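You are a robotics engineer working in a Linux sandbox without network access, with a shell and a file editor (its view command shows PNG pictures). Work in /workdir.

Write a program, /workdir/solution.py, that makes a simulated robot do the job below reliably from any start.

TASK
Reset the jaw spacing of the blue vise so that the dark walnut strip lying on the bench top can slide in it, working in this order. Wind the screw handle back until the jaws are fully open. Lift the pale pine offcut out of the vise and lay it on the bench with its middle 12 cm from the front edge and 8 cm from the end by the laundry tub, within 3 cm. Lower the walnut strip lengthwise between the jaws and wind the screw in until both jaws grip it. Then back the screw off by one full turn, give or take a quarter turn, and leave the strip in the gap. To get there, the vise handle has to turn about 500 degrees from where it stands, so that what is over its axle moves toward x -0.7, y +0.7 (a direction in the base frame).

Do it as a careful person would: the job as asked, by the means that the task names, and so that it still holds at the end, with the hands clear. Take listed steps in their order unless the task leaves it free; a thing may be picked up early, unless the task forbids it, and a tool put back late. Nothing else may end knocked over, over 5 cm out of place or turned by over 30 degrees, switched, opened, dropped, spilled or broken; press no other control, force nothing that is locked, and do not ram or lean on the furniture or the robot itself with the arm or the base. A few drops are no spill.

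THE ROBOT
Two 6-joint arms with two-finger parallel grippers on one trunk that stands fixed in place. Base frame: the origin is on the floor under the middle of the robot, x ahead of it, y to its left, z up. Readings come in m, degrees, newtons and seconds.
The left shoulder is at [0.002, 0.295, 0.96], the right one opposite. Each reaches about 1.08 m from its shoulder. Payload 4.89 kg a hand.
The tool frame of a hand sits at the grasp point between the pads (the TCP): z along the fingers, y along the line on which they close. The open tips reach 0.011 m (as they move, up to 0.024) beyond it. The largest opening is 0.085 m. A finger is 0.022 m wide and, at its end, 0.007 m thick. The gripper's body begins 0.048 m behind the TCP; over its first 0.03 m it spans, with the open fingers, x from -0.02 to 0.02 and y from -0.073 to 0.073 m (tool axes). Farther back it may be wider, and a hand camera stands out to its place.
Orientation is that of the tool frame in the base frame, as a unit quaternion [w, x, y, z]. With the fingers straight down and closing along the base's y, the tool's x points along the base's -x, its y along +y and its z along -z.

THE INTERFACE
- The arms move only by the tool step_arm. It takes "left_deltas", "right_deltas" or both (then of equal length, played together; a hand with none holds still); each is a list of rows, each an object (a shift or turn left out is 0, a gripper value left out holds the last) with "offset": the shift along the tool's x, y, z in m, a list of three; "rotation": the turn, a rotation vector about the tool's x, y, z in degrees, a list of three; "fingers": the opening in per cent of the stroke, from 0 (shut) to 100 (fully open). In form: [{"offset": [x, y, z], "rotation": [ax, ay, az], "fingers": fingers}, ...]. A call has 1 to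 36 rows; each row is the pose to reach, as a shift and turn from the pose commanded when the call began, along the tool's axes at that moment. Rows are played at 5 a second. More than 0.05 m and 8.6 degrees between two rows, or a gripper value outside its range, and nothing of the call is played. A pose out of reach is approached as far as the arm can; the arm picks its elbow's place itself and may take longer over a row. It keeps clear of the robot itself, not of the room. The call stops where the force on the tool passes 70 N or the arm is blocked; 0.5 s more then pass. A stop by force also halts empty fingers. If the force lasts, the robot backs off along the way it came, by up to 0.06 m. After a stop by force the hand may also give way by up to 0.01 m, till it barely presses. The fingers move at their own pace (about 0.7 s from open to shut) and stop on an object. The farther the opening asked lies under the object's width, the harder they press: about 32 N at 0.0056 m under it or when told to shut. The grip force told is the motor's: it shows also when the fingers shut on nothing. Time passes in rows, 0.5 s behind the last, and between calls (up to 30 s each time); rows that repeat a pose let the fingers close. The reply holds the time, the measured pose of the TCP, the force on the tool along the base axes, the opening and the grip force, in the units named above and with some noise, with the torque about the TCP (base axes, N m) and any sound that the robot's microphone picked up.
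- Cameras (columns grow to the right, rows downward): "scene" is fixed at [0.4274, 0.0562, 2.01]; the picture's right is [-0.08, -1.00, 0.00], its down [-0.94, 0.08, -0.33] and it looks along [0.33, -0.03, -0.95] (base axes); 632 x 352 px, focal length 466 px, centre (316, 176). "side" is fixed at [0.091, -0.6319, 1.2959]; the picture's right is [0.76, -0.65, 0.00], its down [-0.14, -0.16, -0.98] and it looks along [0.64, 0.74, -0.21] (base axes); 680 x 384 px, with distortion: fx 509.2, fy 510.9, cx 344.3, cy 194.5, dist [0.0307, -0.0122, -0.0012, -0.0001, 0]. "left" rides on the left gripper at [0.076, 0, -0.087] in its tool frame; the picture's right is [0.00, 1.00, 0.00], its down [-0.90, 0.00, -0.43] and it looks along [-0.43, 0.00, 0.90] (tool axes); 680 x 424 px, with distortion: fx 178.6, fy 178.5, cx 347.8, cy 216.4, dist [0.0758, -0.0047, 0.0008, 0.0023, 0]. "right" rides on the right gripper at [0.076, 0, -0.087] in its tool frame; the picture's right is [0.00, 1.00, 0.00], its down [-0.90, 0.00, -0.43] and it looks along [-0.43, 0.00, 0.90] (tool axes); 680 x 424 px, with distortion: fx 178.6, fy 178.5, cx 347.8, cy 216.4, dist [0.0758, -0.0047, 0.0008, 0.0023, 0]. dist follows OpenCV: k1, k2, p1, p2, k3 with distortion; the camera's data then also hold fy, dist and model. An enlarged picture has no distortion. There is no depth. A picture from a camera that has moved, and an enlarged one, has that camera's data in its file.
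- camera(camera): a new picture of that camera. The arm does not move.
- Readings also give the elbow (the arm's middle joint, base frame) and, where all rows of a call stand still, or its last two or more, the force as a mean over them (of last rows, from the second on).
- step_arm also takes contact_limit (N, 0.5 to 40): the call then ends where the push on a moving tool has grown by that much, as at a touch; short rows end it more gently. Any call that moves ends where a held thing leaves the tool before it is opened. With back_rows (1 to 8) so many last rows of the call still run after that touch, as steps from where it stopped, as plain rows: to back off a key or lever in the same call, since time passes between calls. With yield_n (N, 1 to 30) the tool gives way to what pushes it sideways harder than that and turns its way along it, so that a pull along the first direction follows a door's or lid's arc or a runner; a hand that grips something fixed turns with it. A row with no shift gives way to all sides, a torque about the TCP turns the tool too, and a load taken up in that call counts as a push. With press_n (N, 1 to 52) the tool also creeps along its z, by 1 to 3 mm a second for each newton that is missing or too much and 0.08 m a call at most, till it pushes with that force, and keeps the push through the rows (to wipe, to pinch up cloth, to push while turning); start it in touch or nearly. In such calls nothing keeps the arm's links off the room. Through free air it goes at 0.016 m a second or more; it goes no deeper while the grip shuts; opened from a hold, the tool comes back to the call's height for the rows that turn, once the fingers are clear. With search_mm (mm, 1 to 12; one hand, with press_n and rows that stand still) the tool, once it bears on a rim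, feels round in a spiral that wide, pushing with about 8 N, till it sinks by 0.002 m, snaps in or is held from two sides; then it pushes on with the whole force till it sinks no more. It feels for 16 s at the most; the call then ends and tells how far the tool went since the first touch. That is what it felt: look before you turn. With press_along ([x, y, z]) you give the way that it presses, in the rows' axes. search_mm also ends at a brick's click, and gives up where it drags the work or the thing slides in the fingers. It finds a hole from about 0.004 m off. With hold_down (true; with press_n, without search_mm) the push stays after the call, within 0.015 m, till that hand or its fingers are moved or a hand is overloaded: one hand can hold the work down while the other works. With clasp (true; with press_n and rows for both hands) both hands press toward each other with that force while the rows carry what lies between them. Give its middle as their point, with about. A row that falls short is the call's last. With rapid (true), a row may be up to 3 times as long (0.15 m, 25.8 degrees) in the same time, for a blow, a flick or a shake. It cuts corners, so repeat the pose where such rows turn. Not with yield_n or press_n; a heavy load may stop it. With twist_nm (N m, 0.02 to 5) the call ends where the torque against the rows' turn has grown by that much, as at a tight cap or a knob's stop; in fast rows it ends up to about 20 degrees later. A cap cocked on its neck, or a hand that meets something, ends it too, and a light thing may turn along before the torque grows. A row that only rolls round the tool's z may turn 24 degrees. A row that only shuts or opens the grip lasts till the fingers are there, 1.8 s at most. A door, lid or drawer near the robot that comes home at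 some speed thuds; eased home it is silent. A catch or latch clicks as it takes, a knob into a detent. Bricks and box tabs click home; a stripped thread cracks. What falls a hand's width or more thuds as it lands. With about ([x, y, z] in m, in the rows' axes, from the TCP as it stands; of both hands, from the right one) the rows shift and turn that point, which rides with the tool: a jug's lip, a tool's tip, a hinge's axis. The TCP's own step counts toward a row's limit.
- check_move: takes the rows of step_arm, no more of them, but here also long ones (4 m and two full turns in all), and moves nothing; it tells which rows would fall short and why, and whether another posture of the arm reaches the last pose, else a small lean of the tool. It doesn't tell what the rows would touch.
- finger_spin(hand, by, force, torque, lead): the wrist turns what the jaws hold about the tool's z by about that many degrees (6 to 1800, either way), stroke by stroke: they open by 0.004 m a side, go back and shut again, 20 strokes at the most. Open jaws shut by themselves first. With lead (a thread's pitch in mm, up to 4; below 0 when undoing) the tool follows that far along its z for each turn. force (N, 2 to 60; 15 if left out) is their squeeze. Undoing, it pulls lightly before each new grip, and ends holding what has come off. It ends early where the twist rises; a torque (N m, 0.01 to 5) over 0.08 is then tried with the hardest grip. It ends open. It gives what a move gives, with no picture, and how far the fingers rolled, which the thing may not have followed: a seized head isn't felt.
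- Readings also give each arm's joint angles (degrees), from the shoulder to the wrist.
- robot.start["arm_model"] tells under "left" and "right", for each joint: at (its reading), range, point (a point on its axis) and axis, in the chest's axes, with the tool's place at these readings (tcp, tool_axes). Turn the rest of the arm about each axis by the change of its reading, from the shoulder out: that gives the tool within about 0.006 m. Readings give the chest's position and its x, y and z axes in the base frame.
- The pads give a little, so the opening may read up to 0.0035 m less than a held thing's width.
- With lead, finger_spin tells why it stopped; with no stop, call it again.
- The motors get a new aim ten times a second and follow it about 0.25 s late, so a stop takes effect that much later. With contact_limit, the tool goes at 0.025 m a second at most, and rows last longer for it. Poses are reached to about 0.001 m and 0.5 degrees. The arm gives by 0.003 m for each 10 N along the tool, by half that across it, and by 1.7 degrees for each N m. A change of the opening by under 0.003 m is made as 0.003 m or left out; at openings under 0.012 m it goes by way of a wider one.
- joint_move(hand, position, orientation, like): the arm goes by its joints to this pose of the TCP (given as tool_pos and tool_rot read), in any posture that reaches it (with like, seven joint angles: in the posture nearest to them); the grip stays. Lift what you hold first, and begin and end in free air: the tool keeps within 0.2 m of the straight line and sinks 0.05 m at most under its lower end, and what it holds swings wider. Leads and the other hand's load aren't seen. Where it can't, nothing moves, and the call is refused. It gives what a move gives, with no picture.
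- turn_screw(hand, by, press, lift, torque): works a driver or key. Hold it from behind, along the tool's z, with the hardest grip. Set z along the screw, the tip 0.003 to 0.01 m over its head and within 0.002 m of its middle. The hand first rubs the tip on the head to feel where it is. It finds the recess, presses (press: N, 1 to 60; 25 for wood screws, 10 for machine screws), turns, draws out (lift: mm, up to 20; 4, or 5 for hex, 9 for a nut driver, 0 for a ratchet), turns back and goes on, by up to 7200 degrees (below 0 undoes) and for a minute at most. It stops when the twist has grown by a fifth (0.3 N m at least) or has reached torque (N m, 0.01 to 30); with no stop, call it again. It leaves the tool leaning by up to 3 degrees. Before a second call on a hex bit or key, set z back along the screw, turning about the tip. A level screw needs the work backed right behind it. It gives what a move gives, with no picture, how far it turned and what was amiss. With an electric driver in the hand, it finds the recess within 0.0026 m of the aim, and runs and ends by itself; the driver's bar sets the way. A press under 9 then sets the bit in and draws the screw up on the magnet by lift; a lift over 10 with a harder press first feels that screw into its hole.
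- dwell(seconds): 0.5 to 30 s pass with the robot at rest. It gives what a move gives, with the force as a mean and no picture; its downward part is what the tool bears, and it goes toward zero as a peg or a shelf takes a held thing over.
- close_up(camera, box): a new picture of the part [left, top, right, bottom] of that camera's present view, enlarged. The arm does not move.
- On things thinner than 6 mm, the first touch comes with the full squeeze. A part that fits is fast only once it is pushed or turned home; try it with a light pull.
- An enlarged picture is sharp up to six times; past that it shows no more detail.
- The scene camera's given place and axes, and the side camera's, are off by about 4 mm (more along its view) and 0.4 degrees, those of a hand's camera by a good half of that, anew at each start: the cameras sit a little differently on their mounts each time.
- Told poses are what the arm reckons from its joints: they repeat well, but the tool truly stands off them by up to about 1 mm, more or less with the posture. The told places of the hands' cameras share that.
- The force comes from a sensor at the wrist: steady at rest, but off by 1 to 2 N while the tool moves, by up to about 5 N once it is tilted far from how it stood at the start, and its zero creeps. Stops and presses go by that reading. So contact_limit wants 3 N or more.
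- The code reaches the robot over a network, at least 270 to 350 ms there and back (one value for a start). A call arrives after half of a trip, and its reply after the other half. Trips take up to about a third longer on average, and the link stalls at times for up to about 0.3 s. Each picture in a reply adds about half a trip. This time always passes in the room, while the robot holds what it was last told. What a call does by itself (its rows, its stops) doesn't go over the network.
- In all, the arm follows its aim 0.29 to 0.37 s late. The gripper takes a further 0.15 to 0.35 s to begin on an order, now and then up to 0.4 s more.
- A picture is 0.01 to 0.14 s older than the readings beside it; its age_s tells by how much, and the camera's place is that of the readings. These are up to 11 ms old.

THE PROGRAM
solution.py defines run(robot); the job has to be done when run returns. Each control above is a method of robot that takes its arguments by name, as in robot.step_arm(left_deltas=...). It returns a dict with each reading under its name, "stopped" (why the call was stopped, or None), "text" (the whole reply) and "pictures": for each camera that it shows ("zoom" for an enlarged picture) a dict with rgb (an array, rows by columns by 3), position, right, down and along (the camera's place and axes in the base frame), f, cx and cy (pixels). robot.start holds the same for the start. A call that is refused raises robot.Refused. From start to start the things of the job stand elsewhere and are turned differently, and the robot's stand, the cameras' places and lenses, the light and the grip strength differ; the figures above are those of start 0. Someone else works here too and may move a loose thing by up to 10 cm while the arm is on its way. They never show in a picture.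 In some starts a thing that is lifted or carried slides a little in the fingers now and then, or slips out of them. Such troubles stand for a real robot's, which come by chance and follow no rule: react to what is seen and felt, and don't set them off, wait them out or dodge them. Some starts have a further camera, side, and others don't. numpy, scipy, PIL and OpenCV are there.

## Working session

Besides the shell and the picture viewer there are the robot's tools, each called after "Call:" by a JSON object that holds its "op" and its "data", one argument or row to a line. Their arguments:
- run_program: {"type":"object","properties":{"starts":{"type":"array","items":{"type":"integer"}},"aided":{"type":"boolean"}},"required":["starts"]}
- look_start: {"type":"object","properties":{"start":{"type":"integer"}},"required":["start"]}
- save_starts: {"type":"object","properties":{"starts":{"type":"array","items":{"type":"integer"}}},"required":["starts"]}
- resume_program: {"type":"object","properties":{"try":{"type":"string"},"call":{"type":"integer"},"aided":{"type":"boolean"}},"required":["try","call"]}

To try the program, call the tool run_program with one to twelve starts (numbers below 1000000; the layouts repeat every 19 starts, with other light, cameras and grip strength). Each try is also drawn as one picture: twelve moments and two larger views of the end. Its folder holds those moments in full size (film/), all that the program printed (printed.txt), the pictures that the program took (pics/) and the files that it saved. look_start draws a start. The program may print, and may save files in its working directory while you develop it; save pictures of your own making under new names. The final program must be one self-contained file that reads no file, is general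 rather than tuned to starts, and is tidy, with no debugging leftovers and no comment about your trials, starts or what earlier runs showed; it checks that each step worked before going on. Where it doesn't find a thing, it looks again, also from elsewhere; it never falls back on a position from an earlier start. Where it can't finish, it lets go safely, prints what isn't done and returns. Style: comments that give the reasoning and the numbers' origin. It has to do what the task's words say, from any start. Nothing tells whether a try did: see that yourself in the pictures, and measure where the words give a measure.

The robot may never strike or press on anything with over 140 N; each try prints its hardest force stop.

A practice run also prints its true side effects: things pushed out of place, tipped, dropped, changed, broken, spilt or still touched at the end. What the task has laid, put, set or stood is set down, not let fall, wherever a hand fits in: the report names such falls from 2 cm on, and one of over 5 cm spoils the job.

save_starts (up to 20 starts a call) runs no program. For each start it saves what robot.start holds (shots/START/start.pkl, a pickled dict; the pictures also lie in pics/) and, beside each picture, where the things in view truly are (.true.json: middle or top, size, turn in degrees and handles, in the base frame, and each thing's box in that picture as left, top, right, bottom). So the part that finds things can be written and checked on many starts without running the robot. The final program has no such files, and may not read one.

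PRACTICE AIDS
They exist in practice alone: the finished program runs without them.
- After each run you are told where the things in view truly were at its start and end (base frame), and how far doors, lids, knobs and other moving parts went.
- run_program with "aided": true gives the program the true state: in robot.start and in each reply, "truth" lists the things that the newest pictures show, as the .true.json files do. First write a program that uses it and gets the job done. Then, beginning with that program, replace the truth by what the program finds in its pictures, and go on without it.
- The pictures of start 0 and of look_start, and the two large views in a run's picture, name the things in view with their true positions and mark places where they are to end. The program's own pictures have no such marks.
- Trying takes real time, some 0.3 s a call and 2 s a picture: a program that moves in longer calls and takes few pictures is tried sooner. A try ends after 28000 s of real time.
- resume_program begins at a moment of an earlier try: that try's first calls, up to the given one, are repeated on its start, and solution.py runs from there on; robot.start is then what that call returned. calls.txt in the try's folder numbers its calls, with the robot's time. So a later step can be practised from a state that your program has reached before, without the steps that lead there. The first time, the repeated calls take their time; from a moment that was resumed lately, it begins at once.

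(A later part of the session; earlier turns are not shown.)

```bash
cd /workdir; cat src/10_things.py src/20_arm.py
```

```text
"""Reset the blue vise so that the walnut strip can slide in it.

The right hand works the crank, the left hand moves the wood. Lengths are in m, angles in degrees,
and a pose is a 4 x 4 matrix in the base frame unless its name says otherwise.
"""
import functools
import itertools

import cv2
import numpy as np
from scipy.spatial import ConvexHull
from scipy.spatial.transform import Rotation

X, Y, Z = np.eye(3)


class Trouble(Exception):
    """A step can't be done; the text says why."""


class Dropped(Exception):
    """The wood has slipped out of the hand."""


# ---------------------------------------------------------------- geometry

def unit(v):
    v = np.asarray(v, float)
    return v / np.linalg.norm(v, axis=-1, keepdims=True)


def wrap(angle):
    return (angle + 180) % 360 - 180


def shift(*xyz):
    pose = np.eye(4)
    pose[:3, 3] = np.ravel(xyz)
    return pose


def turn(axis, angle=1.0):
    """The turn by angle about a unit axis or, without an angle, by a rotation vector."""
    pose = np.eye(4)
    pose[:3, :3] = Rotation.from_rotvec(np.multiply(axis, angle), degrees=True).as_matrix()
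    return pose


def moves(rows):
    """A stack of poses from rows of a shift and a rotation vector."""
    rows = np.asarray(rows, float)
    poses = np.tile(np.eye(4), (len(rows), 1, 1))
    poses[:, :3, 3] = rows[:, :3]
    poses[:, :3, :3] = Rotation.from_rotvec(rows[:, 3:], degrees=True).as_matrix()
    return poses


def apply(pose, points):
    """Points (n, 3) carried by one pose or by a stack of them."""
    return np.asarray(points) @ np.swapaxes(pose[..., :3, :3], -1, -2) + pose[..., None, :3, 3]


def between(a, b):
    """The shift and the rotation vector that lead from pose a to pose b, in a's axes."""
    step = np.linalg.solve(a, b)
    return step[:3, 3], Rotation.from_matrix(step[:3, :3]).as_rotvec(degrees=True)


def heading(pose):
    return np.degrees(np.arctan2(pose[1, 0], pose[0, 0]))


def leaning(lean, camera_ahead):
    """Fingers that close along y and point down, leaning toward +x.

    The hand camera stands out on the tool's +x side: ahead of and above the fingers, or else
    behind and beneath them.
    """
    return turn(Y, 180 - lean) @ turn(Z, 180 * camera_ahead)


def squared(pose, tool):
    """A block's pose once the pads have centred it and turned its sides flat against them."""
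    held = np.linalg.solve(tool, pose)
    along, across = unit(held[:3, 0] * [1, 0, 1]), np.sign(held[1, 1]) * Y
    held[:3] = np.transpose([along, across, np.cross(along, across), held[:3, 3] * [1, 0, 1]])
    return tool @ held


def slipped(held, slide, droop):
    """A block's pose in the tool frame once its weight has drawn it down between the pads, and has
    turned it about the middle of what they still hold."""
    pivot = apply(np.linalg.inv(held), [0.008 * Z])[0] + slide / 2 * Z
    return held @ shift(pivot - slide * Z) @ turn(Y, np.copysign(droop, -pivot[0])) @ shift(-pivot)


def box_distance(points, pose, half):
    beyond = np.abs((points - pose[:3, 3]) @ pose[:3, :3]) - half
    return np.linalg.norm(np.maximum(beyond, 0), axis=-1) + np.minimum(beyond.max(axis=-1), 0)


# ---------------------------------------------------------------- the things

class Solid:
    """A convex body of one colour: its planes, points along its edges, and patches of its skin."""

    def __init__(self, colour, corners, grain=0.01):
        self.colour = colour
        corners = np.array(corners, float)
        hull = ConvexHull(corners)
        self.planes = np.unique(hull.equations.round(7), axis=0)
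        edge, tangent, skin, patches = [], [], [], []
        for i, (face, neighbours) in enumerate(zip(hull.simplices, hull.neighbors)):
            normal = hull.equations[i, :3]
            for k, other in enumerate(neighbours):
                if other > i and normal @ hull.equations[other, :3] < 0.9995:
                    a, b = corners[np.delete(face, k)]
                    count = int(np.linalg.norm(b - a) / 0.004) + 1
                    edge += [a + (b - a) * (j + 0.5) / count for j in range(count)]
                    tangent += [unit(b - a)] * count
            a, b, c = corners[face]
            area = np.linalg.norm(np.cross(b - a, c - a)) / 2
            count = max(round(area / grain ** 2), 1)
            for j in range(count):      # golden-ratio steps spread the patches evenly
                r, s = np.sqrt((j + 0.5) / count), (0.5 + 0.618 * j) % 1
                skin.append(a + r * (b - a) + r * s * (c - b))
                patches.append(normal * area / count)
        self.edge, self.tangent, self.skin, self.patches = map(np.array, (edge, tangent, skin, patches))


def cuboid(xs, ys, zs):
    return list(itertools.product(xs, ys, zs))


def mirrored(*corners):
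    return [(side * x, y, z) for x, y, z in corners for side in (-1, 1)]


def rod(radius, a, b):
    axis = unit(np.subtract(b, a))
    return [end + turn(axis, angle)[:3, :3] @ (radius * Z) for end in (a, b) for angle in range(0, 360, 30)]


class Block:
    """A piece of wood. Its frame has x along its length and z toward its upper face."""

    def __init__(self, name, colour, size):
        self.name, self.colour, self.size, self.pose = name, colour, np.array(size), None
        self.missed = []        # the tool poses of grips that failed

    def box(self):
        return self.pose, self.size / 2

    def solid(self, grain=0.008):
        return Solid(self.colour, cuboid(*[(-half, half) for half in self.size / 2]), grain)

    def settle(self, pose):
        """Take a pose that was seen, relabelling the faces if the block has rolled over."""
        quarters = int(np.argmax([(pose @ turn(X, 90 * k))[2, 2] for k in range(4)]))
        pose = pose @ turn(X, 90 * quarters)
        if quarters % 2:
            self.size = self.size[[0, 2, 1]]
        if self.pose is not None and pose[:3, 0] @ self.pose[:3, 0] < 0:
            pose = pose @ turn(Z, 180)
        self.pose = pose

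    def outline(self):
        """Points 2 cm apart on the four long edges, in the block's frame."""
        return np.array(list(itertools.product(np.linspace(-1, 1, 11), (-1, 1), (-1, 1)))) * self.size / 2


class Vise:
    """The vise and its bench. Sizes were triangulated from hand camera pictures.

    The frame sits where the screw's axis meets the fixed jaw's face: x runs along the jaws, to the
    right for someone facing the handle, and y along the screw, into the bench. angle is the knob's
    direction from +x toward +z; the jaws open as it grows.
    """
    PITCH = 0.006           # the jaw's travel in one turn
    CRANK = 0.060           # from the screw's axis to the knob's
    KNOB_END = 0.120        # from the sliding jaw's face out to the knob's free end
    BENCH = -0.070          # heights over the screw: the bench top,
    FLOOR = 0.030           # the steel slide that work rests on,
    TOP = 0.080             # and the jaws' top
    SLIDE = 0.024           # half the slide's width

    # Bare steel mirrors the room, so it has no colour to go by; it only hides what is behind it.
    FOOT = Solid('blue', mirrored(*[(x, y, z) for z in (BENCH, -0.054)
                                    for x, y in ((0.067, -0.018), (0.0715, -0.013), (0.0715, 0.126), (0.067, 0.13))]))
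    FIXED_JAW = Solid('blue', mirrored((0.05, 0.007, TOP), (0.05, 0.037, TOP), (0.055, 0.007, 0.076),
                                       (0.055, 0.04, 0.076), (0.055, 0.007, 0.02), (0.055, 0.086, 0.02)))
    SLIDING_JAW = Solid('blue', mirrored((0.05, -0.007, TOP), (0.05, -0.0295, TOP), (0.055, -0.007, 0.076),
                                         (0.055, -0.0305, 0.076), (0.055, -0.042, 0.035), (0.055, -0.042, -0.02),
                                         (0.055, -0.007, -0.02), (0.05, -0.042, -0.026), (0.05, -0.007, -0.026)))
    KNOB = Solid('black', rod(0.0087, (CRANK, -0.071, 0), (CRANK, -KNOB_END, 0)), 0.004)
    FIXED = [FOOT, FIXED_JAW,
             Solid('blue', mirrored((0.038, -0.003, -0.055), (0.038, 0.1, -0.055),
                                    (0.038, -0.003, 0.028), (0.038, 0.125, 0.028))),       # body
             Solid(None, cuboid((-0.057, 0.057), (0, 0.007), (0.058, TOP))),               # jaw plate
             Solid(None, cuboid((-0.035, 0.035), (0.074, 0.131), (0.027, 0.035)))]         # anvil
    SLIDING = [SLIDING_JAW,
               Solid(None, cuboid((-0.057, 0.057), (-0.007, 0), (0.058, TOP))),            # jaw plate
               Solid(None, cuboid((-SLIDE, SLIDE), (-0.007, 0.06), (-0.012, FLOOR)))]      # slide
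    TURNING = [KNOB,
               Solid(None, rod(0.0137, (0, -0.04, 0), (0, -0.079, 0))),                    # hub
               Solid(None, rod(0.0055, (-0.075, -0.066, 0), (0.075, -0.066, 0)))]          # bar

    def __init__(self, frame):
        self.frame, self.gap, self.angle = frame, 0.043, 0.0
        self.front, self.end = -0.06, -0.5      # the bench's edges; generous until they are seen
        self.clutter = []                       # boxes round the tools that lie on the bench

    def turned_to(self, angle):
        self.gap += (angle - self.angle) / 360 * self.PITCH
        self.angle = angle

    def local(self, pose):
        return np.linalg.solve(self.frame, pose)

    def seats(self, block):
        """Whether the block lies level between the jaws, with its middle well over the slide."""
        local = self.local(block.pose)
        x, y, z = local[:3, 3]
        return (abs(x) < self.SLIDE - 0.004 and -self.gap < y < 0 and abs(local[0, 0]) > 0.99
                and abs(z - self.FLOOR - block.size[2] / 2) < 0.006)

    def parts(self, change=np.zeros(6)):
        """The solids with their poses, after a change of x, y, z, heading, gap and angle."""
        frame = self.frame @ shift(change[:3]) @ turn(Z, change[3])
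        jaw = frame @ shift(0, -self.gap - change[4], 0)
        handle = jaw @ turn(Y, -self.angle - change[5])
        return [(pose, solid) for pose, solids in ((frame, self.FIXED), (jaw, self.SLIDING), (handle, self.TURNING))
                for solid in solids]

    def correct(self, change):
        self.frame = self.frame @ shift(change[:3]) @ turn(Z, change[3])
        self.gap, self.angle = self.gap + change[4], self.angle + change[5]

    def bench_points(self, xs, ys):
        """A grid of points on the bench top, with one row for each y."""
        return apply(self.frame, np.stack(np.meshgrid(xs, ys, self.BENCH), -1)[:, :, 0])

    def boxes(self):
        """What hands and wood have to stay clear of, as (pose, half size)."""
        gap, bench = self.gap, self.BENCH
        spans = [
            ((self.end, 2.0), (self.front, 0.7), (-1.0, bench)),            # bench
            ((-1.0, 2.0), (self.front + 0.6, 1.0), (-1.0, 1.0)),            # wall
            ((-0.2, 2.0), (self.front + 0.42, 1.0), (bench + 0.4, 1.0)),    # what hangs on it
            ((-0.08, 0.08), (-0.025, 0.135), (bench, bench + 0.025)),       # foot
            ((-0.04, 0.04), (0.0, 0.135), (bench, 0.036)),                  # body and anvil
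            ((-0.056, 0.056), (0.0, 0.088), (0.0, 0.04)),                   # the fixed jaw's sloping back,
            ((-0.056, 0.056), (0.0, 0.07), (0.0, 0.06)),                    # in two steps
            ((-0.056, 0.056), (0.0, 0.04), (0.0, self.TOP)),                # fixed jaw
            ((-0.056, 0.056), (-gap - 0.05, -gap), (-0.022, self.TOP)),     # sliding jaw
            ((-0.025, 0.025), (-gap, 0.0), (-0.01, self.FLOOR)),            # slide
            ((-0.078, 0.078), (-gap - self.KNOB_END - 0.004, -gap - 0.05), (-0.078, 0.078)),    # handle's sweep
        ]
        return [(self.frame @ shift(np.mean(s, axis=1)), np.ptp(s, axis=1) / 2) for s in spans]


# ---------------------------------------------------------------- the arms

STROKE = 0.085          # the fingers' largest opening
REACH_SPARE = 0.006     # kept short of a straight elbow, where the arm tracks badly
ROLL_SPARE = 5          # kept short of a joint's end


def hand_spheres(opening):
    """The hand as spheres (x, y, z, radius) in the tool frame, from its data sheet and pictures."""
    tip = 0.024 - 0.013 * (min(opening, 0.04) / STROKE) ** 2     # the tips advance as they shut
    spheres = [(0, 0, -0.075, 0.03), (0.082, 0, -0.099, 0.025), (0.05, 0, -0.105, 0.015),
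               (-0.042, 0, -0.09, 0.025)] + [(0, 0, z, 0.04) for z in (-0.11, -0.15, -0.19)]
    for side in (-1, 1):
        pad = side * opening / 2
        spheres += [(x, pad + side * 0.004, z, 0.004) for x in (-0.007, 0.007) for z in (tip - 0.004, 0.004)]
        spheres += [(0, pad + side * 0.011, -0.012, 0.011), (0, pad + side * 0.018, -0.036, 0.016),
                    (0, side * 0.053, -0.065, 0.02)]
    return np.array(spheres)


def hand_hulls(opening):
    """The corners of the convex pieces of the hand that its own camera sees, in the tool frame."""
    pad, tip = opening / 2, 0.024 - 0.013 * (opening / STROKE) ** 2
    side = [cuboid((-0.012, 0.012), (pad - 0.001, pad + 0.009), (tip - 0.04, tip + 0.001)),
            cuboid((-0.015, 0.015), (pad + 0.002,), (tip - 0.036,))
            + cuboid((-0.015, 0.015), (pad + 0.03,), (tip - 0.05,)) + cuboid((-0.015, 0.015), (0.03, 0.078), (-0.08,)),
            cuboid((-0.02, 0.02), (pad - 0.002, pad + 0.014), (tip - 0.05,)) + cuboid((-0.02, 0.02), (0.006, 0.03), (-0.085,))]
    palm = cuboid((-0.02, 0.02), (-0.02, 0.02), (-0.056, -0.09))
    return [np.multiply(piece, (1, y, 1)) for piece in side for y in (-1, 1)] + [np.array(palm)]


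class Arm:
    """One arm: its kinematics, ways through the room, and the calls that move it."""

    def __init__(self, robot, side):
        self.robot, self.side = robot, side
        model = robot.start['arm_model'][side]
        point, axis = np.array(model['point']), np.array(model['axis'])
        self.base = np.array(robot.start['chest position']) + point[0]
        self.sense = axis[0][2]                 # the two arms mirror each other
        self.upper = np.linalg.norm(np.cross(point[3] - point[1], axis[1]))
        self.fore = np.linalg.norm(np.cross(point[4] - point[3], axis[1]))
        self.offset = (point[5] - point[0]) @ axis[1]
        self.link = abs((point[6] - point[5]) @ axis[5])
        self.hand = abs((model['tcp'] - point[5]) @ axis[6])
        self.range = np.array(model['range'])[[0, 1, 4, 6]]
        self.read(robot.start)
        self.aim = self.pose

    def read(self, reply):
        w, x, y, z = reply[self.side + '_tool_rot']
        self.pose = shift(reply[self.side + '_tool_pos'])
        self.pose[:3, :3] = Rotation.from_quat([x, y, z, w]).as_matrix()
        self.width = reply[self.side + '_width']
        self.roll = reply[self.side + '_joint angles'][-1]
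        self.force = np.array(reply[self.side + '_wrist_force'])

    # -- kinematics

    def solve(self, poses):
        """For a stack of poses, with the elbow up: spare reach, last joint, whether all joints are
        in range, and the centres of spheres of 0.055 m that cover wrist and forearm."""
        z = poses[:, :3, 2]
        wrist = poses[:, :3, 3] - self.hand * z - self.base
        radius = np.maximum(np.hypot(wrist[:, 0], wrist[:, 1]), 0.2)
        pan = np.arctan2(wrist[:, 1], wrist[:, 0]) - np.arcsin(self.offset / radius)
        out = np.c_[np.cos(pan), np.sin(pan), 0 * pan]
        across = np.cross(Z, out)
        link = unit(np.cross(z, across))
        knee = wrist - self.link * link
        ahead, up = (knee * out).sum(1), knee[:, 2]
        span = np.hypot(ahead, up)
        bend = np.arccos(np.clip((span ** 2 - self.upper ** 2 - self.fore ** 2)
                                 / (2 * self.upper * self.fore), -1, 1))
        lift = np.arctan2(ahead, up) - np.arctan2(self.fore * np.sin(bend), self.upper + self.fore * np.cos(bend))
        pitch = lift + bend + np.pi / 2 - np.arctan2((link * out).sum(1), link[:, 2])
        x = poses[:, :3, 0]
        roll = self.sense * np.arctan2((np.cross(x, link) * z).sum(1), -(link * x).sum(1))
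        joints = np.degrees(np.c_[self.sense * pan, lift, pitch, roll])
        fits = ((joints > self.range[:, 0] + ROLL_SPARE) & (joints < self.range[:, 1] - ROLL_SPARE)).all(1)
        fits &= np.abs((z * across).sum(1)) < 0.97      # 14 degrees from the wrist's singular line
        elbow = self.upper * (np.sin(lift)[:, None] * out + np.cos(lift)[:, None] * Z)
        fore_end = knee - self.offset * across
        body = [wrist - 0.01 * z, knee - 0.01 * link, (knee + fore_end) / 2]
        body += [fore_end + t * (elbow - fore_end) for t in (0, 0.25, 0.5)]
        return self.upper + self.fore - span, joints[:, 3], fits, np.stack(body, 1) + self.base

    def with_roll(self, pose, roll):
        """The pose turned about its z until the last joint reads roll."""
        return pose @ turn(Z, self.sense * (roll - self.solve(pose[None])[1][0]))

    def in_reach(self, pose):
        """The pose, drawn toward the shoulder as far as the reach demands."""
        for _ in range(4):
            lack = REACH_SPARE + 0.009 - self.solve(pose[None])[0][0]      # more than any plan's margin
            if lack <= 0:
                break
            pose = shift(unit((self.base - pose[:3, 3]) * [1, 1, 0]) * lack * 1.1) @ pose
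        return pose

    def clearance(self, poses, boxes, opening):
        """For each pose, the room between the boxes and the arm; -1 for a pose that it can't take."""
        poses = np.asarray(poses)
        spare, _, fits, body = self.solve(poses)
        spheres = hand_spheres(opening)
        able = fits & (spare >= REACH_SPARE)
        points = np.concatenate([apply(poses[able], spheres[:, :3]), body[able]], axis=1)
        radii = np.r_[spheres[:, 3], np.full(body.shape[1], 0.055)]
        room = np.full(len(poses), -1.0)
        room[able] = np.min([(box_distance(points, *box) - radii).min(1) for box in boxes], axis=0)
        return room

    def steady(self, way):
        """Whether a way keeps off the last joint's end, where the wrist would have to spin round."""
        return np.abs(np.diff(self.solve(np.array(way))[1])).max(initial=0) < 90

    # -- ways: lists of poses, one for each row

    @staticmethod
    def line(a, b, step=0.02, twist=5):
        offset, spin = between(a, b)
        count = int(max(np.linalg.norm(offset) / step, np.linalg.norm(spin) / twist)) + 1
        return [a @ shift(offset * t) @ turn(spin * t) for t in np.arange(1, count + 1) / count]

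    def sweep(self, a, b):
        """A straight way on which the last joint goes evenly from its first to its last angle,
        the long way round if its end lies in the short one."""
        first, last = self.solve(np.array([a, b]))[1]
        axis = np.cross(a[:3, 2], b[:3, 2])
        tilt = np.degrees(np.arctan2(np.linalg.norm(axis), a[:3, 2] @ b[:3, 2]))
        axis = axis / max(np.linalg.norm(axis), 1e-9)
        offset = b[:3, 3] - a[:3, 3]
        for count in itertools.count(int(max(np.linalg.norm(offset) / 0.035, abs(last - first) / 8, tilt / 8)) + 1, 2):
            way = [a]
            for t in np.arange(1, count + 1) / count:
                pose = turn(axis, tilt * t) @ a
                pose[:3, 3] = a[:3, 3] + offset * t
                way.append(self.with_roll(self.in_reach(pose), first + (last - first) * t))
            steps = [between(p, q) for p, q in zip(way, way[1:])]
            if all(np.linalg.norm(s) < 0.045 and np.linalg.norm(r) < 8.2 for s, r in steps) or count > 150:
                return way[1:]

    def route(self, goal, boxes, opening):
        """A way for the empty hand: straight if that is clear, else up, across and down."""
        start = self.pose
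        ends = self.clearance([start, goal], boxes, opening)
        if ends[1] < 0:
            return None
        room = min(0.02, 0.6 * ends[1], 0.6 * ends[0] if ends[0] > 0 else -1)
        for rise in (0, 0.05, 0.1, 0.15, 0.2):
            height = min(start[2, 3], goal[2, 3]) + rise
            stops = [self.in_reach(shift(0, 0, max(height - p[2, 3], 0)) @ p) for p in (start, goal)]
            way = self.sweep(start, stops[0]) + self.sweep(*stops) + self.sweep(stops[1], goal)
            free = self.clearance(way, boxes, opening)
            # A hand that starts in touch with something has four rows to get away from it.
            if free[4:].min(initial=1) >= (room if room > 0 else min(0.01, 0.6 * ends[1])) and free[:4].min() >= room:
                return way
        return None

    # -- calls

    def play(self, way, opening=None, loaded=False, **options):
        """Run through the poses; returns why the robot stopped early, or None.

        Rows count from the commanded pose. In free air the measured pose stands in for it, which
        also takes out any drift. Under load the two differ by the arm's give, and the command is kept.
        """
        stops, way = [self.aim if loaded else self.pose] + list(way), []
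        for a, b in zip(stops, stops[1:]):          # split what is too much for one row
            offset, spin = between(a, b)
            only_rolls = np.abs(np.r_[offset, spin[:2]]).max() < 1e-6
            way += self.line(a, b, 0.048, 23 if only_rolls else 8.4)
        for first in range(0, len(way), 20):        # 20 rows turn by less than 180 degrees
            origin = self.aim if first else stops[0]
            rows = []
            for pose in way[first:first + 20]:
                offset, spin = between(origin, pose)
                rows.append({'offset': offset.tolist(), 'rotation': spin.tolist()})
                if opening is not None:
                    rows[-1]['fingers'] = 100 * opening / STROKE
            reply = self.robot.step_arm(**{self.side + '_deltas': rows}, **options)
            self.read(reply)
            self.aim = self.pose if reply['stopped'] else way[first:first + 20][-1]
            if reply['stopped']:
                return reply['stopped']
        return None

    def fingers(self, opening):
        self.play([self.aim] * 2, opening, loaded=True)

    def travel(self, goal, boxes, opening):
        """Take the empty hand to goal; False if there is no clear way."""
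        way = self.route(goal, boxes, opening)
        if way is None:
            return False
        stop = self.play(way + [goal], opening)
        if stop:
            raise Trouble(f'the {self.side} arm met something on its way ({stop})')
        return True
```

```bash
cd /workdir; cat src/30_vision.py
```

```text
# ---------------------------------------------------------------- pictures

def ramp(x, zero, one):
    return np.clip((x - zero) / (one - zero), 0, 1)


class Camera:
    """What is learned about one camera: its colour cast, and how it truly sits on its mount
    (a shift and a rotation vector in its own axes, which are right, down and along)."""

    def __init__(self, shift_error, turn_error):
        self.slack = np.r_[np.multiply([0.7, 0.7, 1.7], shift_error), [0.7 * turn_error] * 3]   # more along the view
        self.mount, self.cast = np.zeros(6), 0.0


class View:
    """One picture, with its camera's place."""

    def __init__(self, picture, camera, arm=None):
        self.camera = camera
        self.rgb = picture['rgb'].astype(np.float32)
        self.told = np.eye(4)
        self.told[:3] = np.transpose([picture[key] for key in ('right', 'down', 'along', 'position')])
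        self.focal = np.array([picture['f'], picture.get('fy', picture['f'])])
        self.centre = np.array([picture['cx'], picture['cy']]) - 0.5        # counted from pixel centres
        self.lens = np.array(picture.get('dist', np.zeros(5)), float)
        logs = np.log(cv2.GaussianBlur(self.rgb, (0, 0), 0.7) + 8)          # the 8 tames the grain in the dark
        self.red, self.yellow, self.light = logs[..., 0] - logs[..., 1], logs[..., 1] - logs[..., 2], logs[..., 1]
        self.free = np.ones(self.light.shape, np.float32)                   # 0 where the camera's own hand is
        if arm is not None:
            for corners in hand_hulls(arm.width):
                outline = cv2.convexHull(self.project(apply(arm.pose, corners), self.told).astype(np.int32))
                cv2.fillConvexPoly(self.free, outline, 0)

    @property
    def pose(self):
        return self.told @ shift(self.camera.mount[:3]) @ turn(self.camera.mount[3:])

    def trim(self, seemed, truly):
        """Turn the camera on its mount until what seemed to be at one point lies at the other."""
        self.camera.mount[3:] += np.degrees(np.cross(*unit(apply(np.linalg.inv(self.pose), [seemed, truly]))))

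    def project(self, points, pose=None):
        pose = self.pose if pose is None else pose
        local = (points - pose[:3, 3]) @ pose[:3, :3]
        depth = np.maximum(local[..., 2], 1e-3)
        x, y = local[..., 0] / depth, local[..., 1] / depth
        k1, k2, p1, p2, k3 = self.lens
        r2 = np.minimum(x * x + y * y, 8)       # far outside the picture the polynomial would fold back
        scale = 1 + r2 * (k1 + r2 * (k2 + r2 * k3)) + 2 * np.clip(p1 * y + p2 * x, -0.05, 0.05)
        return np.clip(np.stack([x * scale + p2 * r2, y * scale + p1 * r2], -1), -20, 20) * self.focal + self.centre

    def on_plane(self, pixels, height):
        """The points at these heights that the pixels show."""
        matrix = np.array([[self.focal[0], 0, self.centre[0]], [0, self.focal[1], self.centre[1]], [0, 0, 1]])
        flat = cv2.undistortPoints(np.asarray(pixels, float)[:, None], matrix, self.lens)[:, 0]
        pose = self.pose
        rays = np.c_[flat, np.ones(len(flat))] @ pose[:3, :3].T
        return pose[:3, 3] + rays * ((height - pose[2, 3]) / np.minimum(rays[:, 2], -0.05))[:, None]

    @staticmethod
    def sample(image, pixels):
        """The image's values at a two-dimensional array of pixels; 0 outside it."""
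        return cv2.remap(image, pixels.astype(np.float32), None, cv2.INTER_LINEAR)

    def hue(self):
        """Tells the three woods apart in light, shade and gloss alike: the bench has red and yellow
        as 0.72 to 1 and so reads 0, walnut reads about +0.12 and pine -0.09."""
        return self.red - 0.72 * self.yellow - self.camera.cast

    def colour(self, name):
        """How much each pixel has that colour, from 0 to 1."""
        if name == 'blue':
            share = ramp(-self.red - self.yellow, 0.12, 0.45)
        elif name == 'black':
            darker = np.percentile(self.light, 90) - self.light     # the exposure differs between cameras
            share = ramp(darker, 0.55, 0.85) * ramp(np.abs(self.red + self.yellow), 0.4, 0.2)
        elif name == 'pine':
            share = ramp(self.hue(), -0.02, -0.07) * ramp(self.yellow, 0.15, 0.25)
        elif name == 'walnut':      # red and orange paint lie beyond it
            share = (ramp(self.hue(), 0.03, 0.09) * ramp(self.hue(), 0.35, 0.25)
                     * ramp(self.yellow, 0.05, 0.12) * ramp(self.yellow, 0.65, 0.55))
        else:                       # any wood
            share = ramp(self.yellow, 0.16, 0.28) * ramp(self.yellow, 0.7, 0.6) * ramp(self.hue(), 0.35, 0.25)
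        return share.astype(np.float32)

    def votes(self, name):
        """+1 where a pixel has the colour and -1 where it hasn't. The hand says nothing. What is not
        wood says little against a block, which may go on behind the vise or an arm."""
        against = 0.3 + 0.7 * self.colour('wood') if name in ('pine', 'walnut') else 1
        return ((1 + against) * self.colour(name) - against) * self.free

    def cover(self, votes, poses, solid):
        """For each of many poses, the sum of the votes of all pixels that the solid would cover."""
        pose = self.pose
        eye = np.einsum('nji,nj->ni', poses[:, :3, :3], pose[:3, 3] - poses[:, :3, 3])
        rays = eye[:, None] - solid.skin
        pixels = np.maximum((rays * solid.patches).sum(-1), 0) / (rays ** 2).sum(-1) ** 1.5 * self.focal.prod()
        return (pixels * self.sample(votes, self.project(apply(poses, solid.skin), pose))).sum(1)

    def filled(self, part, screens):
        """How many pixels of a part should be in sight, and how many of those have its colour."""
        pose, solid = part
        eye, points = self.pose[:3, 3], apply(pose, solid.skin)
        far = np.linalg.norm(points - eye, axis=1)
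        area = np.maximum(((eye - points) * (solid.patches @ pose[:3, :3].T)).sum(1), 0) / far ** 3 * self.focal.prod()
        pixels = self.project(points)[None]
        area *= self.sample(self.free, pixels)[0] * (first_hit(eye, points, screens)[0] > far - 0.003)
        return area.sum(), area @ self.sample(self.colour(solid.colour), pixels)[0]

    def marks(self, parts, screens, reach):
        """Looks for the outline of the parts, within reach of where they should be.

        Parts and screens are (pose, solid); screens only hide. Points on the parts' edges count where
        one side shows one of the colours and the other doesn't. Across each of them the picture is
        searched for the sharpest step at which that colour ends the right way round. Returns each
        point's part, its place in the part, the direction across, how far along that direction the step
        lies (pixels), and a weight.
        """
        eye = self.pose[:3, 3]
        part = np.concatenate([np.full(len(solid.edge), i) for i, (_, solid) in enumerate(parts)])
        local = np.concatenate([solid.edge for _, solid in parts])
        points = np.concatenate([apply(pose, solid.edge) for pose, solid in parts])
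        along = np.concatenate([solid.tangent @ pose[:3, :3].T for pose, solid in parts])
        aside = np.cross(along, unit(points - eye))
        far = np.linalg.norm(points - eye, axis=1)
        sides = [first_hit(eye, points + s * 1e-4 * aside, list(parts) + list(screens)) for s in (-1, 1)]
        seen = (np.minimum(sides[0][0], sides[1][0]) > far - 0.003) & (np.linalg.norm(aside, axis=1) > 0.3)
        pixel = self.project(points)
        tangent = unit(self.project(points + 1e-4 * along) - pixel + 1e-9)
        across = tangent[:, ::-1] * [1, -1]
        across *= np.sign(((self.project(points + 1e-4 * aside) - pixel) * across).sum(1))[:, None]
        seen &= self.sample(self.free, pixel[:, None] + across[:, None] * [[-2], [0], [2]]).min(1) > 0.9
        found = []
        for name in sorted({solid.colour for _, solid in parts} - {None}):
            inner = (sides[0][1] == name).astype(int) - (sides[1][1] == name)
            use = np.flatnonzero(seen & (inner != 0))
            seen[use] = False
            if len(use):
                outward = across[use] * inner[use, None]
                span = np.clip(reach * self.focal[0] / far[use], 1.5, 25)
                step, weight = self.steps(name, pixel[use], outward, span)
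                found.append((part[use], local[use], outward, (outward * pixel[use]).sum(1) + step, weight))
        if not found:
            return part[:0], local[:0], across[:0], far[:0], far[:0]
        return [np.concatenate(column) for column in zip(*found)]

    def steps(self, name, pixel, outward, span):
        offsets = np.arange(-np.ceil(span.max()) - 2, np.ceil(span.max()) + 2.1, 0.5)
        line = pixel[:, None] + offsets[:, None] * outward[:, None]
        beside = outward[:, None, ::-1] * [1, -1]
        rgb, colour = (np.mean([self.sample(image, line + k * beside) for k in (-1, 0, 1)], axis=0)
                       for image in (self.rgb, self.colour(name)))
        slope = np.linalg.norm(rgb[:, 5:-3] - rgb[:, 3:-5], axis=-1)
        ending = ramp(colour[:, :-8] - colour[:, 8:], 0, 0.5) * self.sample(self.free, line)[:, 8:]
        offsets = offsets[4:-4]
        left, middle, right = slope[:, :-2], slope[:, 1:-1], slope[:, 2:]
        peak = (middle >= left) & (middle > right)
        # Sharpness counts little past 15 grey levels a pixel, or any highlight would outshine the outline.
        strength = peak * ending[:, 1:-1] * middle / (middle + 15)
        best = np.argmax(strength * np.exp(-0.7 * (offsets[1:-1] / span[:, None]) ** 2)
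                         * (np.abs(offsets[1:-1]) <= span[:, None]), axis=1)
        left, middle, right, strength = (a[np.arange(len(best)), best] for a in (left, middle, right, strength))
        vertex = 0.25 * (left - right) / np.minimum(left + right - 2 * middle, -1e-6)
        step = offsets[1:-1][best] + np.clip(vertex, -0.25, 0.25)
        return step, ramp(strength, 0.05, 0.3) * (np.abs(step) <= span + 0.25)


def first_hit(eye, points, parts):
    """How far the rays from eye through the points go before they meet a part, and its colour."""
    rays = unit(points - eye)
    depth, colour = np.full(len(rays), np.inf), np.full(len(rays), None)
    for pose, solid in parts:
        normals = solid.planes[:, :3] @ pose[:3, :3].T
        height = normals @ (eye - pose[:3, 3]) + solid.planes[:, 3]
        rate = rays @ normals.T
        meet = -height / np.where(np.abs(rate) < 1e-12, 1e-12, rate)
        enter = np.where(rate < 0, meet, 0).max(1)
        nearer = (enter < np.where(rate >= 0, meet, np.inf).min(1)) & (enter < depth)
        depth[nearer], colour[nearer] = enter[nearer], solid.colour
    return depth, colour


def search(score, seeds, spread, rounds=12):
    """The parameters with the highest score: the best tenth of a crowd is scattered anew, ever less."""
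    random = np.random.default_rng(0)
    crowd = np.asarray(seeds, float)
    for k in range(rounds):
        elite = crowd[np.argsort(-score(crowd))[:60]]
        crowd = np.repeat(elite, 10, axis=0)
        crowd[1:] += random.normal(size=crowd[1:].shape) * np.multiply(spread, 0.8 ** k)
    scores = score(crowd)
    return crowd[np.argmax(scores)], scores.max()


def fit(views, model, slack, reaches, screens=(), cameras=()):
    """Moves a model until its outline lies on the pictures' edges.

    model(x) gives the parts for the corrections x, and slack is how large these are likely to be.
    The mounts of the cameras given are corrected as well. Returns x and the share of the outline
    that was found within a pixel and a half.
    """
    count = len(slack)
    slack = np.maximum(np.concatenate([slack] + [camera.slack for camera in cameras]), 1e-7)
    x = np.concatenate([np.zeros(count)] + [camera.mount for camera in cameras])

    def misses(x):
        for i, camera in enumerate(cameras):
            camera.mount = x[count + 6 * i:count + 6 * i + 6]
        poses = np.array([pose for pose, _ in model(x[:count])])
        return np.concatenate([(view.project(apply(poses[part], local[:, None])[:, 0]) * across).sum(1) - step
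                               for view, (part, local, across, step, _) in zip(views, marks)])

    for reach in reaches:
        marks = [view.marks(model(x[:count]), screens, reach) for view in views]
        found = np.concatenate([mark[4] for mark in marks])
        # Neighbouring marks share their errors, so a picture counts as 40 independent ones at most.
        weight = np.concatenate([mark[4] * 40 / max(len(mark[4]), 40) for mark in marks])
        for scale in np.array([4, 2, 1, 1]) * max(0.6, reach / 0.004):      # pixels; larger misses fade out
            miss = misses(x)
            slope = np.transpose([misses(x + 0.01 * step) - miss for step in np.diag(slack)]) / 0.01
            trust = weight / (1 + (miss / scale) ** 2) ** 2
            normal = slope.T @ (slope * trust[:, None]) + np.eye(len(x))
            x = x - slack * np.linalg.solve(normal, slope.T @ (trust * miss) + x / slack)
        agreed = (np.abs(misses(x)) < 1.5) & (found > 0.3)
    return x[:count], agreed.sum() / max(len(agreed), 20)
```

```bash
cd /workdir; cat src/35_eyes.py
```

```text
class Eyes:
    """Finds the vise, its bench and the wood in the cameras' pictures."""
    CONVINCING = 0.5        # of a block's outline and colour; chance likenesses stay under it

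    def __init__(self, robot, arms, blocks):
        self.robot, self.arms, self.blocks = robot, {arm.side: arm for arm in arms}, blocks
        # The mounts' errors are those of the data sheet.
        self.cameras = {'scene': Camera(0.004, 0.4), 'left': Camera(0.0022, 0.22), 'right': Camera(0.0022, 0.22)}
        self.vise = None
        self.log = []
        self.random = np.random.default_rng(0)

    def look(self, name):
        view = View(self.robot.camera(camera=name)['pictures'][name], self.cameras[name], self.arms.get(name))
        if self.vise:
            self.balance(view)
        return view

    def balance(self, view):
        """Take the camera's colour cast from the bench top, if it is seen from above."""
        points = self.vise.bench_points(np.arange(-0.24, 0.25, 0.01), np.arange(0, 0.36, 0.01))
        pixels = view.project(points)
        bare = view.sample(view.colour('wood') * view.free, pixels) > 0.9
        bare &= unit(view.pose[:3, 3] - points)[..., 2] > 0.35
        if bare.sum() > 300:
            view.camera.cast += float(np.median(view.sample(view.hue(), pixels)[bare]))

    def screens(self, without=None):
        return [(block.pose, block.solid()) for block in self.blocks if block is not without and block.pose is not None]

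    def spots(self, view, colour, height, count):
        """Random points, at these heights, that show the colour."""
        rows, columns = np.nonzero(view.colour(colour) * view.free > 0.6)
        if not len(rows):
            return np.zeros((0, 3))
        return view.on_plane(self.random.choice(np.c_[columns, rows], count), height)

    # -- the vise and the bench

    def find_vise(self, view, pine):
        """The vise, roughly, from afar: the place in reach where pine lies between two blue jaw tops."""
        spots = self.spots(view, 'blue', self.random.uniform(0.75, 1.25, 12000), 12000)
        for arm in self.arms.values():
            spots = spots[np.linalg.norm(spots - arm.base, axis=1) < 1.15]
        if not len(spots):
            return False
        seeds = np.c_[spots - Vise.TOP * Z, self.random.uniform(-180, 180, spots.shape) * Z]
        gap = pine.size[1] + 0.002
        seat = shift(0, -gap / 2, Vise.FLOOR + pine.size[2] / 2)
        top = Solid('blue', cuboid((-0.053, 0.053), (-0.013, 0.013), (Vise.TOP - 0.003, Vise.TOP)))
        parts = [(seat, pine.solid()), (shift(0, 0.02, 0), top), (shift(0, -gap - 0.02, 0), top)]
        votes = {colour: view.votes(colour) for colour in ('pine', 'blue')}

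        def score(x):       # the weakest of the three counts extra: walls have pine, the robot has blue
            pixels = np.array([view.cover(votes[solid.colour], moves(x) @ pose, solid) for pose, solid in parts])
            return np.where(x[:, 2] < 1.2, pixels.sum(0) + 3 * pixels.min(0), -np.inf)

        frame = moves([search(score, seeds, (0.015, 0.015, 0.04, 0, 0, 12))[0]])[0]
        if frame[:2, 1] @ frame[:2, 3] < 0:     # the tops look alike either way round; the handle faces the robot
            frame = frame @ shift(0, -gap, 0) @ turn(Z, 180)
        # Colour tells the distance only to a tenth, so the outline is tried from several.
        tries = []
        for farther in (-0.03, 0, 0.04, 0.08, 0.12):
            self.vise = Vise(shift(farther * (frame[:3, 3] - view.pose[:3, 3])) @ frame)
            self.vise.gap, pine.pose = gap, self.vise.frame @ seat
            self.balance(view)
            tries.append((self.measure_vise([view], pine, (0.015, 0.012, 0.01, 0.006)), self.vise, pine.pose))
        share, self.vise, pine.pose = max(tries, key=lambda item: item[0])
        self.log.append([round(t[0], 2) for t in tries])
        if share < 0.45:        # a right fit finds 0.6 or more
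            self.vise, pine.pose, view.camera.cast = None, None, 0.0
        return self.vise is not None

    def find_knob(self, views):
        """Set the handle's angle to where the knob is seen, within half a turn of where it was."""
        vise = self.vise
        changes = np.arange(-180, 180, 3)
        poses = vise.frame @ shift(0, -vise.gap, 0) @ moves([(0, 0, 0, 0, -vise.angle - by, 0) for by in changes])
        black = sum(view.cover(view.colour('black') * view.free, poses, vise.KNOB) for view in views)
        share = black / np.maximum(sum(view.cover(view.free, poses, vise.KNOB) for view in views), 100)
        found = np.max(share) > 0.4     # gloss leaves three quarters of the knob black; shadows come to a fifth
        if found:
            vise.turned_to(vise.angle + changes[np.argmax(share)])
        return found

    def measure_vise(self, views, pine, reaches, calibrate=False):
        """Lay the outline of the vise, and of the pine on its slide, on the pictures; returns the share
        of it that was found. Hand views rolled half a turn apart see a camera's mounting error with
        opposite signs, so with calibrate the same fit also tells how the cameras sit."""
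        vise, solid = self.vise, pine.solid()
        seat = vise.local(pine.pose)

        def model(x):
            parts = vise.parts(x[:6])
            return parts + [(parts[0][0] @ seat @ shift(x[6], x[7], 0) @ turn(Z, x[8]), solid)]

        cameras = [c for c in self.cameras.values() if calibrate and any(view.camera is c for view in views)]
        x, share = fit(views, model, (0.02, 0.02, 0.03, 5, 0.005, 5, 0.02, 0.003, 1), reaches, cameras=cameras)
        pine.pose = model(x)[-1][0]
        vise.correct(x[:6])
        return share

    def bench_edge(self, views, points, places):
        """Of the places that the rows of points stand for, the one where wood ends; None if that
        isn't in sight. Only a camera over the bench has the floor, not the bench's side, beyond it."""
        votes = np.zeros(len(places))
        for view in views:
            clear = first_hit(view.pose[:3, 3], points.reshape(-1, 3), self.vise.parts() + self.screens())[0]
            votes += (view.sample(view.votes('wood'), view.project(points))
                      * np.isinf(clear).reshape(points.shape[:2])).mean(1)
        total = np.cumsum(votes)
        edge = int(np.argmax(total))
        # At least 4 mm worth of rows must show wood before the edge, and floor behind it.
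        seen = min(total[edge] - total[max(edge - 20, 0)], total[edge] - total[edge:edge + 20].min()) > 4
        return places[edge] if seen else None

    def find_bench(self, views):
        """The front edge, and the end by the tub, which is the left one for someone at the vise."""
        vise = self.vise
        ys, xs = np.arange(0, -0.2, -0.001), np.arange(-0.09, -0.6, -0.001)
        front = self.bench_edge(views, vise.bench_points(np.arange(-0.2, 0.2, 0.005), ys), ys)
        end = self.bench_edge(views, vise.bench_points(xs, np.arange(0, 0.12, 0.004)).swapaxes(0, 1), xs)
        if front is None or end is None:
            return False
        vise.front, vise.end = front, end
        return True

    def find_clutter(self, view):
        """Boxes round whatever else lies on the bench. Hand tools are under 15 mm thick."""
        vise, cell = self.vise, 0.004
        corner = np.array([vise.end + 0.01, vise.front + 0.01])
        points = vise.bench_points(np.arange(corner[0], 0.22, cell), np.arange(corner[1], 0.45, cell))
        hidden = np.isfinite(first_hit(view.pose[:3, 3], points.reshape(-1, 3), vise.parts() + self.screens())[0])
        hidden = cv2.dilate(hidden.reshape(points.shape[:2]).astype(np.uint8), np.ones((5, 5)))
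        pixels = view.project(points)
        tint, hue = view.sample(view.red + view.yellow, pixels), view.sample(view.hue(), pixels)
        bare = (hidden == 0) & (view.sample(view.free, pixels) > 0.99)
        # Steel and paper have under 0.6 of the bench's tint, its stains and shadows over 0.8.
        other = bare & ((tint < 0.7 * np.median(tint[bare])) | (np.abs(hue) > 0.25))
        other = cv2.morphologyEx(other.astype(np.uint8), cv2.MORPH_OPEN, np.ones((2, 2)))       # specks of paint
        vise.clutter = []
        for contour in cv2.findContours(other, cv2.RETR_EXTERNAL, cv2.CHAIN_APPROX_SIMPLE)[0]:
            centre, size, angle = cv2.minAreaRect(contour)
            if max(size) * cell > 0.02:
                pose = vise.frame @ shift(*(corner + np.multiply(centre, cell)), vise.BENCH) @ turn(Z, angle)
                vise.clutter.append((pose, np.r_[np.add(size, 1) * cell / 2, 0.015]))

    # -- the wood

    def lay_on(self, view, block, solid, place, slack, reaches, blotch=0):
        """Lay a block's outline on a picture; place(move) is its pose after a small move. Returns that
        pose and how convincing it is, from 0 to 1: by the outline found and by the colour within.
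        What would be in sight of it has to account for the blotch, in pixels, that led to it."""
        screens = self.vise.parts() + self.screens(block)
        x, share = fit([view], lambda x: [(place(moves([x])[0]), solid)], slack, reaches, screens)
        pose = place(moves([x])[0])
        area, coloured = view.filled((pose, solid), screens)
        return pose, share * coloured / max(area, blotch, 200)

    def match(self, view, block, solid, seeds, spread, low, high):
        """The pose, in the span from low to high in the vise's frame, that best explains the block's
        colour, and how convincing it is. spread tells which ways the block may move."""
        frame, votes = self.vise.frame, view.votes(block.colour)

        def inside(x):
            # Close to the lens a few patches of skin would outvote everything else.
            off = np.linalg.norm(apply(frame, x[:, :3]) - view.pose[:3, 3], axis=1) > 0.12
            return off & ((x[:, :3] >= low) & (x[:, :3] <= high)).all(1)

        def score(x):
            poses = frame @ moves(x)
            # A slight pull toward the last known place settles what the picture leaves open.
            pull = 0 if block.pose is None else np.linalg.norm(poses[:, :3, 3] - block.pose[:3, 3], axis=1)
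            return np.where(inside(x), view.cover(votes, poses, solid) * (1 - 0.5 * np.minimum(pull, 0.1)), -np.inf)

        seeds = seeds[inside(seeds)][:1500]
        best, pixels = search(score, seeds, spread) if len(seeds) else (None, 0)
        if pixels < 100:
            return None, 0.0
        rough = frame @ moves([best])[0]
        return self.lay_on(view, block, solid, lambda move: rough @ move, np.multiply(spread, 0.5),
                           (0.008, 0.004, 0.003), 0.9 * pixels)

    def find(self, block, view, askew=False):
        """Look for the block lying flat on the bench, the slide or the jaws; with askew, any way up."""
        vise, count = self.vise, 8000
        # What it may lie on: the height, the span of its middle, and how far it can be turned there.
        supports = [(vise.BENCH, (vise.end, vise.front), (0.5, 0.5), 90),
                    (vise.FLOOR, (-0.06, 0.016 - vise.gap), (0.06, -0.016), 0),
                    (vise.TOP, (-0.07, -0.04 - vise.gap), (0.07, 0.045), 90)]
        if block.pose is not None:      # where it was last, it most likely still is
            supports.sort(key=lambda support: abs(support[0] + block.size[2] / 2 - vise.local(block.pose)[2, 3]))
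        rolls = (0,) if block.size[1] == block.size[2] else (0, 90)
        guesses = [(roll, floor + block.size[2 - roll // 90] / 2, low, high, (0, 0, yaw))
                   for roll in rolls for floor, low, high, yaw in supports]
        if askew:
            guesses.append((0, 0.03, (vise.end, vise.front - 0.08), (0.5, 0.5), (45, 30, 90)))
        best, sure = None, self.CONVINCING
        for roll, height, low, high, turns in guesses:
            lying, free = Block(block.name, block.colour, block.size[[0, 2, 1]] if roll else block.size), any(turns[:2])
            heights = height + free * self.random.uniform(-0.08, 0.08, count)
            spots = self.spots(view, block.colour, vise.frame[2, 3] + heights, count)
            seeds = np.c_[apply(np.linalg.inv(vise.frame), spots), self.random.uniform(-1, 1, spots.shape) * turns]
            seeds[:, 2] = heights[:len(seeds)]
            spread = (0.015, 0.015, 0.015 * free, 12 * free, 12 * free, 8 if turns[2] else 0.2)
            pose, quality = self.match(view, block, lying.solid(), seeds, spread,
                                       low + (vise.BENCH + 0.012,), high + (0.15,))
            self.log.append((roll, round(height, 3), round(quality, 2)))
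            if quality - 0.1 * free > sure:     # more freedom always fits a little better
                best, sure = pose @ turn(X, -roll), quality
            if sure > 0.7:
                break
        if best is not None:
            block.settle(best)
        return best is not None

    def find_slip(self, block, view, tool, held):
        """The slide and the droop of the block since it was held so; None if it can't be made out."""
        solid = block.solid(0.002)
        slips = np.array(list(itertools.product(np.arange(0, 0.045, 0.006), (0, 5, 10, 16, 24, 33, 44, 56, 70))))
        poses = np.array([tool @ slipped(held, *slip) for slip in slips])
        # Setting the block down mends too little droop but not too much, so doubt goes to less.
        likely = 0.85 ** (np.sqrt(slips[:, 0] / 0.02) + np.sqrt(slips[:, 1] / 4))
        # An end that hides behind the hand spoils no outline, so the colour covered counts too.
        covered = view.cover(view.votes(block.colour), poses, solid)
        quality = np.zeros(len(slips))
        for i in np.flatnonzero(covered > 0.7 * covered.max()):
            quality[i] = self.lay_on(view, block, solid, lambda move: poses[i] @ move,
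                                     (0.002, 0.001, 0.002, 0, 0.5, 0.3), (0.004, 0.002))[1]
        best = np.argmax(likely * covered * quality)
        self.log.append(('slip', round(quality[0], 2), round(quality[best], 2), int((quality > 0).sum())))
        return slips[best] if quality[best] > self.CONVINCING else None
```

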